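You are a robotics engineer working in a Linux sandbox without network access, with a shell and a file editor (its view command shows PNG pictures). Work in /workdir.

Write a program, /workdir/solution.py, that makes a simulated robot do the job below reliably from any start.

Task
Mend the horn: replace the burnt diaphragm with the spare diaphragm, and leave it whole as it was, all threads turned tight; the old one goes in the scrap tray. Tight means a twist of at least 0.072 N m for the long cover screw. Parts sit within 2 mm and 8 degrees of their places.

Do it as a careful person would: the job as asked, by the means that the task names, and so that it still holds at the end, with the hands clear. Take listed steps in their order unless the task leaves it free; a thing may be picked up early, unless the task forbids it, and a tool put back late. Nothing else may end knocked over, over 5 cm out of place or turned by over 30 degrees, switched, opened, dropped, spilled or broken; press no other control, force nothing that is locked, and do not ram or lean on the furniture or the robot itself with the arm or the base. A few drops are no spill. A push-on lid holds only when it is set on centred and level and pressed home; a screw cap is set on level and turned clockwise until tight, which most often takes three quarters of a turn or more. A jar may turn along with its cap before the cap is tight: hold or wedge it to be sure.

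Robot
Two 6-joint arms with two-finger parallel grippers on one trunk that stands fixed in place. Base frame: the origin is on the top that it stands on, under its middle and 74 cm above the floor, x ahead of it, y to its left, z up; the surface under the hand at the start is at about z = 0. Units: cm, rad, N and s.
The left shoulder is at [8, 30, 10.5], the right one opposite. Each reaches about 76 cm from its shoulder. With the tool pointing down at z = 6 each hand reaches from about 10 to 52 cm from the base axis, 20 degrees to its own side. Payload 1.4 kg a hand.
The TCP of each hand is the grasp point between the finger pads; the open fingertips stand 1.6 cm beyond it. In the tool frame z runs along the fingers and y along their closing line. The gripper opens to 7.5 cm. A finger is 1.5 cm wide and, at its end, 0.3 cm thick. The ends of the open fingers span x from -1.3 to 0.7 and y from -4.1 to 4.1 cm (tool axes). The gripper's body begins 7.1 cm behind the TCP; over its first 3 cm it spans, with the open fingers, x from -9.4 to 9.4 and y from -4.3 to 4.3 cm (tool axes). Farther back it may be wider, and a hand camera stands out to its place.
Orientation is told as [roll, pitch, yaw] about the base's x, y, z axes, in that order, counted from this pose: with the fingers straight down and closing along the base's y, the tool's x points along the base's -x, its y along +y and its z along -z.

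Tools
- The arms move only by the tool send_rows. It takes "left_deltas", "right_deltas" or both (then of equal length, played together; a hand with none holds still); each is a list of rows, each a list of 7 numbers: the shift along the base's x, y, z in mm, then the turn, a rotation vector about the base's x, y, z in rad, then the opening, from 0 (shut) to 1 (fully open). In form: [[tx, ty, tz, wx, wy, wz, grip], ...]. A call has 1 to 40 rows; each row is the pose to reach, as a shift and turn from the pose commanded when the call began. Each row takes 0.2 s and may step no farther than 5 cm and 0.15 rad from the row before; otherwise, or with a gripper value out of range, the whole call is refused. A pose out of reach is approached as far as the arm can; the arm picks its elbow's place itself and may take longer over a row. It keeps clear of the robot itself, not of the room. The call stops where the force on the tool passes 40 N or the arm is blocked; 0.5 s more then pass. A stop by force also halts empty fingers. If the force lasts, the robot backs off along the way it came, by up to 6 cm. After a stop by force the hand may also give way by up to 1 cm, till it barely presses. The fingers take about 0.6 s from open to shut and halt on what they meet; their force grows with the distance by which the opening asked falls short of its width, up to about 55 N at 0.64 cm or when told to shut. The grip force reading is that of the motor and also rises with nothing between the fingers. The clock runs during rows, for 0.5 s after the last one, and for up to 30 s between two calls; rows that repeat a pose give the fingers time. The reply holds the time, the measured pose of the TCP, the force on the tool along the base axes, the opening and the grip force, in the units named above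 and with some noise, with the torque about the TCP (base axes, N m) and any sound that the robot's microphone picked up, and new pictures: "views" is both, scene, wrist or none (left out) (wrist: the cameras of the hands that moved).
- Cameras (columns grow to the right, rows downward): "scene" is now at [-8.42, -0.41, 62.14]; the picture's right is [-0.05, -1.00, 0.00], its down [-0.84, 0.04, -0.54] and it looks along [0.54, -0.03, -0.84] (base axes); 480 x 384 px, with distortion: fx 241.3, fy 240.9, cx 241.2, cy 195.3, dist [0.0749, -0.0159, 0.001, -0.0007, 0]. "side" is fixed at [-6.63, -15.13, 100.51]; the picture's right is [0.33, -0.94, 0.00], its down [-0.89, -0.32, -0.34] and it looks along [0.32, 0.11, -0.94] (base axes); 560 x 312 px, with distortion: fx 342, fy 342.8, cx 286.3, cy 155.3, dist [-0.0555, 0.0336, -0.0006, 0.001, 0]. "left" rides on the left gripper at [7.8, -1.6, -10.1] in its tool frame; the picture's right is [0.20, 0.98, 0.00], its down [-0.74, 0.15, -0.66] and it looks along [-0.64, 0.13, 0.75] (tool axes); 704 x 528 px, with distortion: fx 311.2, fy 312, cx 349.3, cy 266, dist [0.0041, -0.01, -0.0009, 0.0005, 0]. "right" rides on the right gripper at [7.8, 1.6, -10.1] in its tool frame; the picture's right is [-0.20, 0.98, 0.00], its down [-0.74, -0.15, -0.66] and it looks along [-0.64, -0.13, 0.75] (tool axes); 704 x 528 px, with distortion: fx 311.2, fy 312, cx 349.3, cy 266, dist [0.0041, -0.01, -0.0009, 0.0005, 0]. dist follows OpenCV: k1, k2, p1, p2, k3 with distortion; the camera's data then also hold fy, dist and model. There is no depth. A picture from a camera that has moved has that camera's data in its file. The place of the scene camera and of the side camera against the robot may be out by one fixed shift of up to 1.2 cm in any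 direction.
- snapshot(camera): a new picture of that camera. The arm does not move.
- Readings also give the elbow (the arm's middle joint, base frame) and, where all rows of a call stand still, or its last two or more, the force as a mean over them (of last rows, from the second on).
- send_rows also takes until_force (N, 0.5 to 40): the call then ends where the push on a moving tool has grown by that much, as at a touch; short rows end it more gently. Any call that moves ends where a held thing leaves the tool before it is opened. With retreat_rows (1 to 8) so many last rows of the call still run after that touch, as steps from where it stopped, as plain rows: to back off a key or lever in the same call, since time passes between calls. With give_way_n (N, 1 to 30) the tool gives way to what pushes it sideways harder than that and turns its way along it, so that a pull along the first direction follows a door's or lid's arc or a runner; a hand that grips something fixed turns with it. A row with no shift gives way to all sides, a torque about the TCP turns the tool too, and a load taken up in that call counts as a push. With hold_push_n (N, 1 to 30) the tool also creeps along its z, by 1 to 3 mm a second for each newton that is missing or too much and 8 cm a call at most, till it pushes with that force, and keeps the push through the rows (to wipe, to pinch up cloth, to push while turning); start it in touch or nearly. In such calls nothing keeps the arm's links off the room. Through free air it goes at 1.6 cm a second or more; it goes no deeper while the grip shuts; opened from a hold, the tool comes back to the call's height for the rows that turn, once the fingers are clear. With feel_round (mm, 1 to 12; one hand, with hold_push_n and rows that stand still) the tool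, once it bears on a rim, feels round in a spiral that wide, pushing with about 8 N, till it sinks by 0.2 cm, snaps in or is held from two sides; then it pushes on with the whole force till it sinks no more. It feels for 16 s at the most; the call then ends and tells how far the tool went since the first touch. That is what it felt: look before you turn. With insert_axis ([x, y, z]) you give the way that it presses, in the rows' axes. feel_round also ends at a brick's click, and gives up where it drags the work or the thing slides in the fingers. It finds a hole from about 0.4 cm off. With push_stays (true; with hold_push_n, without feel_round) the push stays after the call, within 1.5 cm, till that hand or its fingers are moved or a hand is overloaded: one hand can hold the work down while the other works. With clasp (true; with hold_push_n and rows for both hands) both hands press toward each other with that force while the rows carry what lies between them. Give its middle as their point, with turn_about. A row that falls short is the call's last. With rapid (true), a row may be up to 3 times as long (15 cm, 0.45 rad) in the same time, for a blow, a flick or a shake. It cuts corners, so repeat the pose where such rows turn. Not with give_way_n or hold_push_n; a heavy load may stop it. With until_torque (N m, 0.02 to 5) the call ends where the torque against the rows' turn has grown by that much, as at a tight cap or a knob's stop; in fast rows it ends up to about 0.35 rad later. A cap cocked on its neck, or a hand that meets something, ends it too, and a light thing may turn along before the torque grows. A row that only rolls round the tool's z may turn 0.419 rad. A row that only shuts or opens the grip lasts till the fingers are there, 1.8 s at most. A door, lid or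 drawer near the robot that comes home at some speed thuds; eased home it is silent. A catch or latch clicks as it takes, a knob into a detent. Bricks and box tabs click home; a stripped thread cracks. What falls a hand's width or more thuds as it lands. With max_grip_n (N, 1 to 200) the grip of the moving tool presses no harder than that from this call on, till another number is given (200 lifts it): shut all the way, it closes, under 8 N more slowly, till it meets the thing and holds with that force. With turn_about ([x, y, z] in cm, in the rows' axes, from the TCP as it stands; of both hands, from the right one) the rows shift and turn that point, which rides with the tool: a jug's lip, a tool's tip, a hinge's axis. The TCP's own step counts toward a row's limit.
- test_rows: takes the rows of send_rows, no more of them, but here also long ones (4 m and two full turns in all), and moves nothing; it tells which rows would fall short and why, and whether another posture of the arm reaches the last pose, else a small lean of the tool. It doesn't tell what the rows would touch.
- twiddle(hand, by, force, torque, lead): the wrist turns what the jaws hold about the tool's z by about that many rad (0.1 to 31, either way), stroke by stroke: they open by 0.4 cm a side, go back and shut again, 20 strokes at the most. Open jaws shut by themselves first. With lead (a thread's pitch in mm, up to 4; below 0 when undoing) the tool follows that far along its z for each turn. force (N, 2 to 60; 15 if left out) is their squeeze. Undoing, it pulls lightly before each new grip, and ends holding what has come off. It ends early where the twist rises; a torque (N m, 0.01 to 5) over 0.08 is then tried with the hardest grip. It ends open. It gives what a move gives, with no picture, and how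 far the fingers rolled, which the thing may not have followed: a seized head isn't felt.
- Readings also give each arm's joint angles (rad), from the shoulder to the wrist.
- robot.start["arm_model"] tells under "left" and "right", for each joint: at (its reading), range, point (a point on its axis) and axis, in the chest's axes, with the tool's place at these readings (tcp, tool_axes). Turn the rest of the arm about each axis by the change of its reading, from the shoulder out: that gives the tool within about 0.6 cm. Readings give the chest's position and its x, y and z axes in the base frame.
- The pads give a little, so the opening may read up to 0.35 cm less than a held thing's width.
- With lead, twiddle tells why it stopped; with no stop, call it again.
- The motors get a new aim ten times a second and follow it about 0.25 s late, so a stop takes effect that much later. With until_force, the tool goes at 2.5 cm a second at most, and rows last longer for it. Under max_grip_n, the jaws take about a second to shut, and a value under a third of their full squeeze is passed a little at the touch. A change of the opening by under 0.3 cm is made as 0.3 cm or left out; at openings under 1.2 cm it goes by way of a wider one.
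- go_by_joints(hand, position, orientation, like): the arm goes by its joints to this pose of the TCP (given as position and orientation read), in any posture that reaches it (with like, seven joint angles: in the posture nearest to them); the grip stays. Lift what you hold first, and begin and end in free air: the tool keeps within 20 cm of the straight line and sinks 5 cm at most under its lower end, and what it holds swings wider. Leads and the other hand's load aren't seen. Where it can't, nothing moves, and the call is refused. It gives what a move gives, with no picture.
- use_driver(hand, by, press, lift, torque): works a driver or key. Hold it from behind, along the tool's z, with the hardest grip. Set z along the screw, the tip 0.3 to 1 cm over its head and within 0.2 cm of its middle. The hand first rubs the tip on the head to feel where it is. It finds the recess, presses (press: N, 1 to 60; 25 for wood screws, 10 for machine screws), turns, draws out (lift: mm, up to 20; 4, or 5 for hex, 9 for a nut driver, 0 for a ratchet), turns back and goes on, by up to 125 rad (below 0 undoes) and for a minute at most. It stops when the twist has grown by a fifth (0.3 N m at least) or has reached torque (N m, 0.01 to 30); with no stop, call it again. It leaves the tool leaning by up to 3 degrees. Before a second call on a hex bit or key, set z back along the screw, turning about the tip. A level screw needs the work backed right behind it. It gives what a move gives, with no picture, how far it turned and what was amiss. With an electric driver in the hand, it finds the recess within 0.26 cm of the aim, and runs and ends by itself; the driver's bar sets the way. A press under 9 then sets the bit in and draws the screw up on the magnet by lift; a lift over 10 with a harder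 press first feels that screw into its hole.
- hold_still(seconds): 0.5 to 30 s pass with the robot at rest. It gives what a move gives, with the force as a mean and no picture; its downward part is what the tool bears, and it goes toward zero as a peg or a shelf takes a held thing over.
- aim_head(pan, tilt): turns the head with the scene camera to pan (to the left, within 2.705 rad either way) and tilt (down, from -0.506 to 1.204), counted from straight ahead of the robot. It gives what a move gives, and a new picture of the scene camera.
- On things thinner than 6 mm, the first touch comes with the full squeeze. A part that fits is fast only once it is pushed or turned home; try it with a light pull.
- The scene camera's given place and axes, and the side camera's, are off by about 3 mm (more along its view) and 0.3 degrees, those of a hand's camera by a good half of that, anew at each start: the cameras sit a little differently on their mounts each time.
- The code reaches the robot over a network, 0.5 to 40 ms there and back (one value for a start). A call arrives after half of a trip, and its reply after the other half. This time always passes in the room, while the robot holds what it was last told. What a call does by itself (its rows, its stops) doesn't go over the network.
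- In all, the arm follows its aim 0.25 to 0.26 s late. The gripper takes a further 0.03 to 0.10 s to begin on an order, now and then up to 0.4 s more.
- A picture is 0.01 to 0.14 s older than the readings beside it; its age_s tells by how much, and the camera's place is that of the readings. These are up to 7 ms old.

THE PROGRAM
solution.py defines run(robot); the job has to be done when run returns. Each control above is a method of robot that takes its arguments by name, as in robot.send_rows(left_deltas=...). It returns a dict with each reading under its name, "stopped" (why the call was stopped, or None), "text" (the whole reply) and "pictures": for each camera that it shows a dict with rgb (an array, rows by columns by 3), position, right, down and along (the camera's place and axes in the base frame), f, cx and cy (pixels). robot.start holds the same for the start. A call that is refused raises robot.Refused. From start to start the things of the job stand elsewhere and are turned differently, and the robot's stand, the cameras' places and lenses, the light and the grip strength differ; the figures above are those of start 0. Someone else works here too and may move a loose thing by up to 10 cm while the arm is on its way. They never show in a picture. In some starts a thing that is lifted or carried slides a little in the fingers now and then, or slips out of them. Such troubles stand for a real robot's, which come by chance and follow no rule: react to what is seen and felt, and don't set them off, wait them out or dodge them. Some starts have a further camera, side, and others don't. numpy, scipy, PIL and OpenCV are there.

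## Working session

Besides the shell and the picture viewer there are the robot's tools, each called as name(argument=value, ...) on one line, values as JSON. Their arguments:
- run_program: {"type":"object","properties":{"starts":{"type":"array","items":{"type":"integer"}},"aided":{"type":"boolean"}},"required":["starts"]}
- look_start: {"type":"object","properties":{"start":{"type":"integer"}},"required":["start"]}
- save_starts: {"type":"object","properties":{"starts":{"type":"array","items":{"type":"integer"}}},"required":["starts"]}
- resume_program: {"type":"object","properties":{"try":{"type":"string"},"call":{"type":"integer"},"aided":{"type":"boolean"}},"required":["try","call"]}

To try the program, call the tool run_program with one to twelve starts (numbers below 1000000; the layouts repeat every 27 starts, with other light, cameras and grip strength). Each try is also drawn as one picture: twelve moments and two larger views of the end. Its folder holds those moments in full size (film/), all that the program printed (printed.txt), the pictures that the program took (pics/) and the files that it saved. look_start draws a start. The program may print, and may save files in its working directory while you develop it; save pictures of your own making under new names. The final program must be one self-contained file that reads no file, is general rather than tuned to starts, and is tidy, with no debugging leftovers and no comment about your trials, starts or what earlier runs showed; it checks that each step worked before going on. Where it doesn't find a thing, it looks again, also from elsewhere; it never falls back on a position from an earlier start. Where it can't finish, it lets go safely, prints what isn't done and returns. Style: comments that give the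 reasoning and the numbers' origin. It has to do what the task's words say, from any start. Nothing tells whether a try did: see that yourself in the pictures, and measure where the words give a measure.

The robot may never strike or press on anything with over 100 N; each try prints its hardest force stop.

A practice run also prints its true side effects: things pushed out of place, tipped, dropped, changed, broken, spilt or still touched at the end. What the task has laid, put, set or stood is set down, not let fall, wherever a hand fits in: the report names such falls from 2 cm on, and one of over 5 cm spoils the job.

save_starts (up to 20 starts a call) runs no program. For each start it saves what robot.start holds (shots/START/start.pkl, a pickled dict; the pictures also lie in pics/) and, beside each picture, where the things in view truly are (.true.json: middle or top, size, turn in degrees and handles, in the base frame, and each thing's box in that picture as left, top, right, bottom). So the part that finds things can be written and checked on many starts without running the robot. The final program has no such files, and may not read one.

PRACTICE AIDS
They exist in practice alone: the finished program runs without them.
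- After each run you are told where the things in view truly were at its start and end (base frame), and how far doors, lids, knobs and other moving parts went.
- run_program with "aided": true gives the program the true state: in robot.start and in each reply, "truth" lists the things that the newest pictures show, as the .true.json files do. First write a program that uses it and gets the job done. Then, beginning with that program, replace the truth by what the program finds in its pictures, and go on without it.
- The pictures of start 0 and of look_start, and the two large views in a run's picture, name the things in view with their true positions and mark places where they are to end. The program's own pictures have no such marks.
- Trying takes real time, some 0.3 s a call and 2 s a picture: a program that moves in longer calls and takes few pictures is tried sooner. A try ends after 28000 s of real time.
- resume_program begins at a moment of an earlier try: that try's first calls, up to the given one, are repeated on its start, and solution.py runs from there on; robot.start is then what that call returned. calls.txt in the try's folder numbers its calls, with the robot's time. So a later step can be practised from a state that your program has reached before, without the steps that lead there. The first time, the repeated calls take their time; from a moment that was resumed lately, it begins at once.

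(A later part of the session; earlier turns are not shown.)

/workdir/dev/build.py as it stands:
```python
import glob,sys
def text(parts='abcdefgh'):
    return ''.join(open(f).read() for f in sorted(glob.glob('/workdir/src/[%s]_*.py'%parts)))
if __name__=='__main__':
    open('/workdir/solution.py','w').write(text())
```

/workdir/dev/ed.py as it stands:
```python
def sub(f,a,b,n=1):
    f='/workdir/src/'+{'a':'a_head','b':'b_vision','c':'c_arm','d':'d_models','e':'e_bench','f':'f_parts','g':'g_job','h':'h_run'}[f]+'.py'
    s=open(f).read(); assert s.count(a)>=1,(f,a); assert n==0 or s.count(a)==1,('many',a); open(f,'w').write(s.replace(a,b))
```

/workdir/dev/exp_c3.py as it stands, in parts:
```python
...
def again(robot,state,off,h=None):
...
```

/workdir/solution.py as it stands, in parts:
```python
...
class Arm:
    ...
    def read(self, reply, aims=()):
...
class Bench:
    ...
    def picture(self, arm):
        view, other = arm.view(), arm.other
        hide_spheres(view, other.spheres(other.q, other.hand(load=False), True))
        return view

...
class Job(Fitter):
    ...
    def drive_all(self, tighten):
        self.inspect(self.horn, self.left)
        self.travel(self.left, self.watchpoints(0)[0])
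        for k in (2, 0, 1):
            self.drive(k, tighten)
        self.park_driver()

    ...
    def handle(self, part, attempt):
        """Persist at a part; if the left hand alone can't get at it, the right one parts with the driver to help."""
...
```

View /workdir/runs/097_start305/film.png

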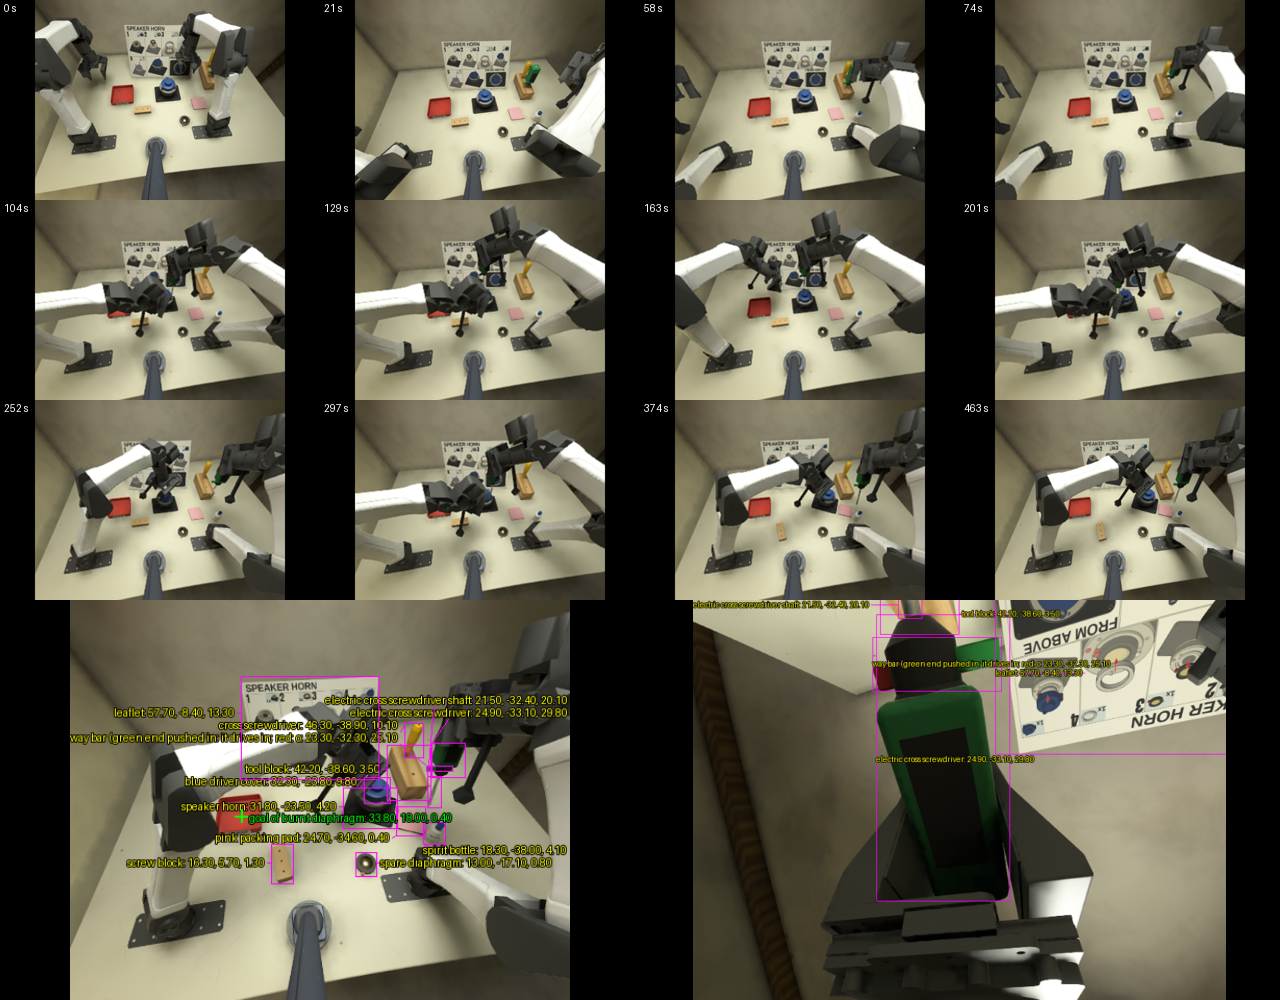

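```bash
cd /workdir && grep -n "\[lift\]" runs/097_start305/log.txt; sed -n '/\[lift\] 177/,$p' runs/097_start305/log.txt | cut -c1-190 | head -70
```

```text
157:[lift] 147 True cover z 1.6 horn tilt 0
186:[lift] 177 False cover z 0.4 horn tilt 0
[lift] 177 False cover z 0.4 horn tilt 0
  = left.dip(-0.40) -0.08 at [32.03 -9.43 12.3 ] w 3.88 F [-1.6, 2.5, -1.5] calls 2
  = left.grip(5.40) None at [32.04 -9.44 12.41] w 5.38 F [-0.2, 2.0, -1.6] calls 1
  = left.dip(3) 0.00 at [31.96 -9.3  15.25] w 5.38 F [2.3, -2.5, 0.9] calls 2
> inspect(horn, left) #182 t276
 .  184 l horn 1.00/109 step [-0.1  0.7  0.4 -0.  -0.   0. ] sd [1.1 1.6 1.6 0.3 0.2 0.2] ERR [-4.6 -0.  -0.5] mm yaw -0 tilt 0
> drive(2, False) #185 t284
 > aim_driver(2, 11.45, [0. 0.]) #185 t284
  .  187 r driver 0.89/97 step [ 5.3  0.  -3.9 -0.  -2.   0. ] sd [2.6 0.6 1.1 0.2 0.9 0.3] ERR [-4.6 -4.3 -1.4] mm tilt [1.1 0.8]
  .  189 l horn 1.00/208 step [-0.2 -0.2 -1.4  0.1  0.1 -0. ] sd [2.2 1.6 2.1 0.3 0.4 0.3] ERR [-4.6 -0.1 -0.5] mm yaw -0 tilt 0
  .  189 l driver 0.93/89 step [ 1.8  1.   1.1 -0.2 -0.9  0.2] sd [2.2 2.5 1.6 0.4 0.7 0.6] ERR [-3.6 -2.7 -0.3] mm tilt [0.3 0.5]
  .  192 l horn 0.99/216 step [ 0.4  0.1  0.2 -0.  -0.1  0.1] sd [2.2 2.  1.9 0.4 0.3 0.4] ERR [-4.7 -0.3 -0.5] mm yaw -0 tilt 0
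  .  192 l driver 1.00/79 step [ 1.6  1.2 -0.2  0.3 -0.2  0. ] sd [1.1 1.3 0.7 0.3 0.3 0.4] ERR [-4.2 -0.2 -0.3] mm tilt [0.8 0.3]
  = right.settle([ 30.68 -13.3   27.55], (0.05,0.05,0.25), 0.03, [13.02 -0.02  9.44]) True at [ 30.86 -13.25  27.6 ] w 4.19 F [-1.7, -0.5, -4.0] calls 3
  .  196 l horn 0.99/216 step [-0.1 -0.  -0.  -0.  -0.1 -0. ] sd [0.4 0.3 0.3 0.1 0.2 0.2] ERR [-5.  -0.5 -0.5] mm yaw -0 tilt 0
  .  196 l driver 1.00/75 step [-0.2 -0.4  0.2 -0.1  0.1 -0. ] sd [0.4 0.7 0.5 0.2 0.2 0.4] ERR [-4.6 -1.   0.2] mm tilt [0.6 0.3]
 < aim_driver True
 > sink_tip(2) #196 t302
  = right.dip(-1.14, [13.03 -0.02  9.42]) 0.24 at [ 31.28 -12.96  26.85] w 4.19 F [-2.5, -1.9, -0.3] calls 3
  p (2, 4, 4) tip [-0.01 -0.05 10.88] F [0.6, -0.1, 2.0] [-0.03, 0.01, 0.03]
  .  201 l horn 0.99/216 step [-0.  0. -0.  0. -0. -0.] sd [0.3 0.3 0.3 0.1 0.1 0.2] ERR [-5.  -0.4 -0.5] mm yaw -0 tilt 0
  .  201 l driver 1.00/82 step [-0.  -0.5 -0.4  0.   0.1 -0.1] sd [0.8 0.9 0.9 0.2 0.2 0.4] ERR [-5.  -0.6 -0.3] mm tilt [0.5 0.1]
 = on_screw(2, 0.25, 10.45, 10.95) False [ 0.01 -0.09 10.85]
 p (3, 0, 0) tip [-0.   -0.06 10.82] F [-0.3, 0.2, -2.7] [-0.1, 0.15, -0.03]
 = right.dip(1.48, [13.04 -0.01  9.42]) -0.05 at [ 30.46 -13.56  28.49] w 4.19 F [1.5, -0.1, -1.5] calls 3
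 .  206 l horn 0.99/216 step [-0.  0. -0.  0. -0. -0.] sd [0.3 0.2 0.3 0.1 0.1 0.1] ERR [-5.  -0.5 -0.5] mm yaw -0 tilt 0
 > aim_driver(2, 11.45, [-0.    0.05]) #206 t312
  .  208 r driver 0.95/103 step [ 1.8 -0.2  0.  -0.1 -0.6 -0.1] sd [2.7 0.6 1.1 0.2 0.9 0.3] ERR [-3.1  0.3 -0.3] mm tilt [0.1 0.2]
  .  209 l horn 0.99/216 step [-0.  0. -0.  0. -0. -0.] sd [0.3 0.2 0.2 0.1 0.1 0.1] ERR [-5.  -0.4 -0.5] mm yaw -0 tilt 0
  .  209 l driver 1.00/75 step [-1.2 -0.4  0.5 -0.   0.5 -0.1] sd [1.6 1.1 1.  0.3 0.5 0.4] ERR [-3.8 -0.7  0.1] mm tilt [0.4 0.4]
  .  212 l horn 1.00/208 step [ 1.8  1.1 -0.4  0.   0.1  0.3] sd [2.2 1.7 1.7 0.3 0.3 0.4] ERR [-4.9 -0.4 -0.5] mm yaw -0 tilt 0
  .  212 l driver 0.81/82 step [-0.4  0.8 -0.  -0.  -0.1  0. ] sd [0.7 1.1 0.7 0.3 0.3 0.4] ERR [-3.7 -1.   0.4] mm tilt [0.4 0.4]
  = right.settle([ 30.68 -13.24  27.55], (0.05,0.05,0.25), 0.03, [12.99 -0.03  9.48]) True at [ 30.7  -13.21  27.61] w 4.19 F [1.5, 0.3, -1.2] calls 7
  .  220 l horn 1.00/207 step [ 0.1 -0.1 -0.  -0.   0.1  0. ] sd [0.3 0.4 0.3 0.2 0.1 0.2] ERR [-4.9 -0.4 -0.5] mm yaw -0 tilt 0
  .  220 l driver 0.93/91 step [-0.  0.  0.  0. -0. -0.] sd [0.4 0.6 0.4 0.2 0.2 0.3] ERR [-3.8 -0.5  0.4] mm tilt [ 0.6 -0. ]
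 < aim_driver True
 > sink_tip(2) #220 t330
  = right.dip(-1.16, [12.99 -0.03  9.48]) 0.31 at [ 31.1  -12.94  26.94] w 4.19 F [-2.9, -2.3, 2.2] calls 3
  p (2, 4, 4) tip [-0.01 -0.05 10.88] F [1.2, 1.0, 0.8] [0.01, -0.1, 0.05]
  .  225 l horn 1.00/208 step [ 0.  -0.  -0.  -0.   0.1  0. ] sd [0.3 0.4 0.3 0.2 0.1 0.2] ERR [-4.8 -0.4 -0.5] mm yaw -0 tilt 0
  .  225 l driver 0.79/88 step [ 0.  -0.4 -0.3  0.   0.1 -0.1] sd [0.8 0.9 0.9 0.2 0.3 0.3] ERR [-3.9 -0.2 -0.2] mm tilt [0.3 0.1]
 = on_screw(2, 0.25, 10.45, 11.35) True [ 0.   -0.06 10.85]
 > run_driver(2, False) #225 t335
  p (7, 7) tip [-0.   -0.04 10.85] F [-0.2, 0.2, 0.6] [0.07, -0.14, 0.04]
  p (10, 10) tip [ 0.01 -0.04 10.78] F [1.2, 1.2, 5.1] [0.1, -0.15, -0.13]
  p (13, 13) tip [ 0.11 -0.32 10.81] F [-2.1, 0.2, 12.7] [-0.19, 0.48, -0.28]
  p (15, 15) tip [ 0.82 -3.78 10.5 ] F [4.9, -2.3, 6.0] [-0.19, -1.0, 0.11]
  p (13, 10, 7, 5, 5) tip [ 0.06 -2.8  10.56] F [0.8, -0.7, -1.6] [0.0, -0.11, -0.01]
 < run_driver False
 p (3, 0, 0) tip [-0.19 -0.34 10.25] F [2.3, 1.4, -2.0] [-0.07, 0.03, 0.03]
 = right.dip(2.05, [12.99 -0.03  9.48]) -0.16 at [ 30.03 -13.88  28.64] w 4.21 F [-0.1, 0.4, -1.5] calls 3
 X  235 l horn 0.02/4 step [ 0.  0. -0. -0.  0.  0.] sd [0.2 0.3 0.3 0.2 0.1 0.1] ERR [  5.1 134.6  -0.5] mm yaw 26 tilt 0
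 > aim_driver(2, 11.45, [-0.    0.07]) #235 t346
  X  237 r driver 0.13/14 step [-0.1  0.1  0.  -0.1  0.  -0. ] sd [2.6 0.6 1.1 0.2 0.9 0.3] ERR [ 55.2  43.7 -20.9] mm tilt [-19.9 -16.1]
  X  238 l horn 0.01/3 step [ 0.  0. -0. -0.  0.  0.] sd [0.2 0.3 0.3 0.2 0.1 0.1] ERR [  5.1 134.6  -0.5] mm yaw 26 tilt 0
 < aim_driver False
 > inspect(horn, left) #239 t361
  X  241 l horn 0.00/0 step [ 0.1  0.   0.  -0.  -0.   0. ] sd [1.7 1.7 1.8 0.3 0.3 0.3] ERR [  5.1 134.6  -0.5] mm yaw 26 tilt 0
  = search(view, horn) False 
  X  243 l horn 0.01/1 step [ 0.2  0.1  0.1 -0.  -0.   0. ] sd [1.9 1.9 2.  0.4 0.3 0.4] ERR [  5.1 134.6  -0.5] mm yaw 26 tilt 0
  = search(view, horn) True [ 30.96 -23.65   0.  ] yaw -27 ERR [-8.4 -1.5 -0.5] mm yaw -1 tilt 0
  .  243 l horn 0.97/189 step [ 0.2  0.   2.6 -0.5  0.3  0.1] sd [12.3 12.3  2.6  0.4  0.4  5.7] ERR [-7.  -0.2 -0.5] mm yaw -1 tilt 0
  .  245 l horn 0.97/183 step [-0.4 -2.1  1.8 -0.2  0.1 -0. ] sd [1.7 1.3 1.7 0.3 0.3 0.3] ERR [-7.4 -0.3 -0.5] mm yaw -1 tilt 0
 > aim_driver(2, 11.45, [-0.    0.07]) #245 t375
  X  247 r driver 0.13/14 step [-0.1  0.2  0.  -0.1  0.  -0.1] sd [3.6 0.8 1.5 0.3 1.2 0.4] ERR [ 65.7  17.8 -22.9] mm tilt [-24.7  -5.7]
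  .  249 l horn 0.99/200 step [ 1.3  2.  -0.1  0.3 -0.   0.3] sd [1.3 1.6 2.  0.3 0.2 0.3] ERR [-7.3 -0.6 -0.5] mm yaw -1 tilt 0
  X  249 l driver 0.25/8 step [ 2.3 -0.  -1.9 -0.  -0.2  0.1] sd [4.5 2.5 2.5 0.4 1.3 0.7] ERR [ 65.7  16.8 -22.9] mm tilt [-24.7  -5.7]
 < aim_driver False
 > inspect(horn, left) #250 t384
  .  252 l horn 0.95/172 step [-0.4 -0.  -0.7 -0.   0.2 -0. ] sd [1.5 1.6 1.8 0.2 0.3 0.3] ERR [-7.3 -0.8 -0.4] mm yaw -1 tilt 0
```

```bash
cd /workdir && for r in 114 309 346 351 354; do echo "== $r"; awk '/\[lift\].*False/{f=1} f' runs/097_start$r/log.txt | grep -E "run_driver|^  p |X .* horn" | head -9 | cut -c1-150; done; sed -n 1,140p src/e_bench.py
```

```text
== 114
  p (2, 4, 4) tip [ 0.   -0.07 10.82] F [1.9, 0.3, 4.6] [-0.09, 0.1, 0.01]
  p (2, 4, 4) tip [ 0.03 -0.02 10.84] F [-1.8, 0.2, -0.5] [-0.02, -0.01, 0.03]
 > run_driver(2, False) #220 t327
  p (7, 7) tip [-0.02 -0.04 10.81] F [-1.9, 0.1, 3.3] [-0.13, 0.16, -0.23]
  p (10, 10) tip [ 0.19 -0.27 10.79] F [-0.6, 0.5, 6.8] [-0.14, 0.15, -0.68]
  p (13, 13) tip [ 0.55 -1.33 10.78] F [-0.2, -0.4, 9.7] [-0.35, -0.5, -0.57]
  p (15, 15) tip [ 1.28 -2.21 10.72] F [0.7, -2.5, 7.5] [-0.27, -0.13, -0.43]
  p (13, 10, 7, 5, 5) tip [ 1.55 -2.16 10.78] F [3.1, -1.4, 0.9] [-0.23, -0.28, -0.25]
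 < run_driver False
== 309
  p (2, 4, 4) tip [-0.11  0.15 10.85] F [1.6, 1.9, 1.4] [0.05, -0.04, 0.05]
  p (2, 4, 4) tip [ 0.17  0.21 11.01] F [0.5, 1.6, 2.5] [0.04, -0.02, -0.02]
 > run_driver(2, False) #235 t361
  p (7, 7) tip [ 0.07  0.11 10.91] F [-1.2, -3.1, -0.7] [0.09, -0.04, -0.05]
  p (10, 10) tip [ 0.13  0.1  10.94] F [-0.3, -0.3, 4.8] [0.1, -0.06, 0.04]
  p (13, 13) tip [-1.65 -2.64  8.38] F [-0.7, -0.3, -1.4] [0.15, -0.05, 0.03]
  p (13, 10, 7, 5, 5) tip [-1.86 -3.09  7.73] F [2.0, 3.5, -0.9] [-0.02, 0.04, -0.1]
 < run_driver False
  p (2, 4, 4) tip [-0.1  0.1 10.8] F [-1.2, -0.7, -2.2] [0.13, -0.05, -0.01]
== 346
  p (2, 4, 4) tip [-0.    0.02 10.83] F [-0.4, -0.7, 0.4] [-0.02, 0.07, 0.01]
  p (2, 4, 4) tip [ 0.02 -0.04 10.82] F [-0.5, 0.4, 0.7] [0.02, 0.05, -0.02]
 > run_driver(2, False) #216 t328
  p (7, 7) tip [ 0.02 -0.   10.84] F [-0.1, -0.6, 2.7] [0.01, 0.0, 0.01]
  p (10, 10) tip [-0.03  0.04 10.75] F [-0.3, 1.1, 7.1] [-0.26, 0.14, -0.48]
  p (13, 13) tip [ 0.39 -0.77 10.76] F [-0.1, 0.2, 6.9] [-0.2, -0.48, -0.6]
  p (15, 15) tip [ 1.76 -2.95 10.71] F [0.9, -2.8, 6.7] [0.0, -0.94, -0.57]
  p (13, 10, 7, 5, 5) tip [ 1.43 -0.63 10.8 ] F [0.8, 0.3, 0.0] [0.0, -0.22, -0.24]
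 < run_driver False
== 351
  p (2, 4, 4) tip [ 0.01  0.01 10.87] F [0.7, -0.1, 1.1] [0.05, -0.04, -0.02]
  p (2, 4, 4) tip [-0.03  0.08 10.82] F [0.4, -0.7, -0.1] [0.05, -0.06, 0.02]
 > run_driver(2, False) #236 t349
  p (7, 7) tip [-0.07  0.03 10.78] F [-1.0, 0.9, 2.4] [0.02, -0.02, -0.04]
  p (10, 10) tip [-0.07  0.07 10.71] F [-0.7, 1.1, 4.9] [0.01, -0.12, -0.53]
  p (13, 13) tip [ 0.86 -1.49 10.66] F [0.0, -0.7, 6.0] [0.03, -0.66, -0.52]
  p (15, 15) tip [ 1.37 -2.85 10.64] F [0.0, -3.0, 8.0] [0.29, -0.85, -0.62]
  p (13, 10, 7, 5, 5) tip [-3.37  1.38 10.1 ] F [-6.0, -0.9, 5.7] [-1.93, -0.22, -0.19]
 < run_driver False
== 354
  p (2, 4, 4) tip [-0.03 -0.04 10.84] F [0.1, 1.2, 0.7] [-0.01, -0.01, 0.01]
  p (2, 4, 4) tip [ 0.09 -0.04 10.76] F [-1.6, -0.7, 0.8] [-0.01, 0.14, -0.18]
 > run_driver(2, False) #231 t351
  p (7, 7) tip [ 0.06 -0.06 10.73] F [-1.5, -0.1, 1.3] [-0.06, 0.06, -0.28]
  p (10, 10) tip [ 0.18 -0.42 10.74] F [-1.0, 1.0, 8.1] [-0.03, 0.11, -0.66]
  p (13, 13) tip [ 0.82 -3.17 10.5 ] F [0.5, -1.0, 9.1] [-0.27, -0.09, -0.27]
  p (13, 10, 7, 5, 5) tip [-1.85 -1.21  9.31] F [0.7, 0.6, -0.6] [0.02, -0.1, -0.06]
 < run_driver False
  p (2, 4, 4) tip [ 0.05 -0.08 10.84] F [-1.4, -0.4, -0.5] [0.02, 0.01, 0.01]


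# ---------------------------------------------------------------- finding things and moving among them

FLAT = np.array([0, 0, .02, .003, .003, 0])     # how well a thing on the table keeps to its plane
ASLANT = np.array([0, 0, .5, .12, .12, 0])      # the same for a part that may lie on something or lean on it
NUDGE = np.array([.8, .8, 0, 0, 0, .1])         # how far a touch may push a thing along the table
SLIP = np.repeat([.4, .1], 3)                   # how far a thing may shift on what it stands on
SLIDE = np.array([.12, .02, .12, .01, .03, .01])    # the same in the fingers, where it mostly swings about the pinch
LEAFLET_FACE = np.array([-.85, 0, .53])         # the leaflet leans back by a little over 30 degrees
PILE = 1.1                                      # about the height of a ring or diaphragm for a part to lie on
WALL = 4.5                                      # from the table's left end to the wall beside it


def perched(pose):
    """Whether a part in this pose lies on something or leans on it."""
    return pose[2, 3] > PILE / 2 or pose[2, 2] < np.cos(.2)


class Bench:
    """The arms and the things on the table."""

    def __init__(self, robot):
        self.robot, self.belief = robot, Belief()
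        self.arms = self.left, self.right = [Arm(robot, self.belief, side) for side in ('left', 'right')]
        self.left.other, self.right.other = self.right, self.left
        self.things = {name: Thing(self.belief, name, solids) for name, solids in MODELS.items()}
        self.horn, self.cover, self.ring, self.burnt, self.spare, self.driver, self.block, self.tray, self.pad = \
            list(self.things.values())[:9]
        self.diaphragms = self.burnt, self.spare
        self.false_leads, self.left_end = [], np.inf
        self.fallen = {}        # from where each part fell that has not been picked up since

    def back(self, *but):
        """How far ahead the table is free: the leaflet stands behind the horn and its parts, a finger's breadth off."""
        return max((thing.pose[0, 3] + (11 if thing is self.horn else 5.5) for thing in self.known(*but)
                    if thing is self.horn or thing.name in PARTS), default=70)

    def known(self, *but):
        return [thing for thing in self.things.values() if thing.found and thing not in but]

    def gaps(self, points, *but):
        """The distances from these points to each solid of the known things."""
        return [solid.distance(local) for thing in self.known(*but)
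                for local in [apply(inv(thing.pose), points)] for solid in thing.solids]

    def making_way(self, arm):
        """The other arm, unless it holds something: plans need not mind where it is now."""
        return [] if arm.other.held else [arm.other]

    def picture(self, arm):
        view, other = arm.view(), arm.other
        hide_spheres(view, other.spheres(other.q, other.hand(load=False), True))
        return view

    def overview(self):
        """The head camera's picture of the whole table, with the arms swung out of its way."""
        for arm in self.arms:
            self.travel(arm, arm.folded(-.8 * arm.mirror))
        view = View(self.robot.aim_head(pan=-.15, tilt=.95)['pictures']['scene'])
        for arm in self.arms:
            hide_spheres(view, arm.spheres(arm.q, arm.hand(load=False), True))
        return view

    def mistaken(self, view, thing, T):
        """Whether what fits the outline of a fallen part at T is another part."""
        return thing in self.fallen and thing is not self.cover and likeness(view, T) is not thing.solids

    def fit(self, view, arm, thing, again=False):
        """Refine a thing's pose by a picture from that hand; False if it isn't seen."""
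        camera = inv(arm.pose @ arm.mount)
        guess, others = camera @ thing.pose, [(t.solids, camera @ t.pose) for t in self.known(thing)]
        G = thing.slopes() - carried(arm.pose, thing.pose) @ arm.slopes()
        # The models and the camera's mount are good to about 0.2 mm and 0.1 degree.
        doubt = G @ self.belief.cov @ G.T + np.diag(np.repeat([.02, .002], 3) ** 2)
        fit, upset = Fit(view, thing.solids, guess, doubt, others), (0, np.zeros(6))
        keyed = thing in (self.cover, *self.diaphragms)
        turn = tab_turn(view, thing.solids, fit.pose, others) if keyed and not again else 0
        if turn:
            unturned, thing.local = thing.local, thing.local @ turned(turn + gap(guess, fit.pose)[5])
            thing.loosen([0, 0, 0, 0, 0, .04])
            if self.fit(view, arm, thing, again=True):
                return True
            thing.local = unturned
        # Where that fits poorly, a joint may have jumped across its backlash, as it does when its load
        # changes sides; or the thing may have been nudged or have slid in the fingers.
        unsure = [a for a in self.arms if a not in view.gauged and abs(G[:, a.place]).max() > 1e-6]
        joints = np.hstack([np.zeros((6, 0)), *(G[:, a.place][:, :6] for a in unsure)])
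        jump = 2 * Arm.BACKLASH
        doubt = doubt + jump ** 2 * joints @ joints.T
        held = thing.holder in self.arms
        for move in [np.zeros(6)] * bool(unsure) + [4 * SLIDE if held else SLIP if thing.holder else NUDGE]:
            if fit.share < .85:
                wider = Fit(view, thing.solids, guess, doubt + thing.scatter(move, held), others)
                if wider.sound() and wider.count > 1.2 * fit.count + 3:
                    fit, upset = wider, (jump, move)
        if not fit.sound():
            return False
        view.gauged += unsure
        for jumper in unsure:
            jumper.loosen(upset[0])
        thing.loosen(upset[1], held)
        self.belief.update(G, fit.prior, gap(guess, fit.pose), fit.doubt)
        thing.last_seen = thing.pose
        return True

    def see(self, arm, *things):
        """Take a picture with that hand and refine these things by it; gives those that were seen."""
        view = self.picture(arm)
        return [thing for thing in things if self.fit(view, arm, thing)]

    def see_turn(self, arm, thing, pivot, limit):
        """Look for a thing that may have turned, by up to limit degrees, about an upright through its point pivot."""
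        view = self.picture(arm)
        camera, doubt = inv(view.pose), thing.scatter([.4, .4, .2, .01, .01, .06])
        riders = [t for t in self.known() if t.holder is thing]
        others = [(t.solids, camera @ t.pose) for t in self.known(thing, *riders)]

        def tried(move):
            T = camera @ thing.pose @ move
            return Fit(view, thing.solids, T, doubt, others + [(t.solids, T @ t.local) for t in riders])

        still = tried(np.eye(4))
        if still.share < .85:
            fits = [tried(shift(*pivot) @ turned(turn) @ inv(shift(*pivot)))
                    for turn in np.radians(range(-limit, limit, 10))]
            best = max(fits, key=lambda fit: fit.share * fit.sound())
            if best.share > max(still.share, .7):
                thing.correct(gap(camera @ thing.pose, best.pose) * [1, 1, 0, 0, 0, 1])
                thing.loosen([.3, .3, 0, 0, 0, .03])
        return self.fit(view, arm, thing)

    def leads(self, view, label, thing):
        """The poses from which a fit of a thing is worth trying."""
        if thing in self.diaphragms:
            leads = [lead @ turned(turn) for lead in dark_rings(view, [2.3], thing is self.spare)[:5]
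                     for turn in (0, -.3, .3)]
        elif thing is self.ring:
            # It mirrors the table, but the shadow along it makes a dark ring.
            last = self.fallen.get(thing, thing.last_seen)
```

```bash
cd /workdir && cat > /tmp/e1.py <<'EOF'
import sys; sys.path.insert(0,'/workdir/dev')
from ed import sub
sub('g','''                return self.handle(self.cover, self.park_part)
            self.drive_all(False)
''','''                return self.handle(self.cover, self.park_part)
            # Screws that a fall has wedged in their threads need a pull; the driver would swing the horn by them.
            if not self.knocked:
                self.drive_all(False)
''')
sub('a','''import collections
''','''"""Mend the horn: exchange its burnt diaphragm for the spare one, and screw the cover tight again.

The right hand works the electric driver. The left hand moves the cover, the ring and the diaphragms, and its
camera guides the driver's tip. The screws stay in the cover's lugs while it is off.

The arms are soft and their readings are centimetres off, while the job needs a millimetre. So a model of each
thing is fitted to its edges in the pictures, and one Kalman filter holds the things' poses together with the
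arms' errors. Each move is aimed by that estimate and checked by the next picture.
"""
import collections
''')
EOF
python /tmp/e1.py && python dev/build.py && awk 'length>120' src/*.py; python -c "import ast;ast.parse(open('solution.py').read())"; wc -l solution.py; head -14 solution.py; grep -n "class Belief" -A14 solution.py; grep -n "fallen" dev/harness.py
```

```text
2358 solution.py
"""Mend the horn: exchange its burnt diaphragm for the spare one, and screw the cover tight again.

The right hand works the electric driver. The left hand moves the cover, the ring and the diaphragms, and its
camera guides the driver's tip. The screws stay in the cover's lugs while it is off.

The arms are soft and their readings are centimetres off, while the job needs a millimetre. So a model of each
thing is fitted to its edges in the pictures, and one Kalman filter holds the things' poses together with the
arms' errors. Each move is aimed by that estimate and checked by the next picture.
"""
import collections
import contextlib
import itertools

import cv2
636:class Belief:
637-    """One Kalman filter over the errors of both arms' readings and the poses of the things."""
638-
639-    def __init__(self):
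640-        self.members, self.cov = [], np.zeros((0, 0))
641-
642-    def join(self, member, spread):
643-        """Take in a member with independent errors of that spread; gives its place in the filter."""
644-        place = slice(len(self.cov), len(self.cov) + len(spread))
645-        self.cov = np.pad(self.cov, (0, len(spread)))
646-        self.cov[place, place] = np.diag(np.square(spread))
647-        self.members.append(member)
648-        return place
649-
650-    def update(self, G, doubt, step, doubt_after):
114:    for k,v in (('fallen',set()),('knocked',False),('higher',0),('swung',np.eye(4)),('failed',[]),('blocked',[]),('left_end',job.horn.pose[1,3]+61.5)):
```

```bash
cd /workdir && sed -i "s/('fallen',set())/('fallen',{})/" dev/harness.py && cp -r src src_bak13 && cp solution.py solution_098.py
```

```text
(no output)
```

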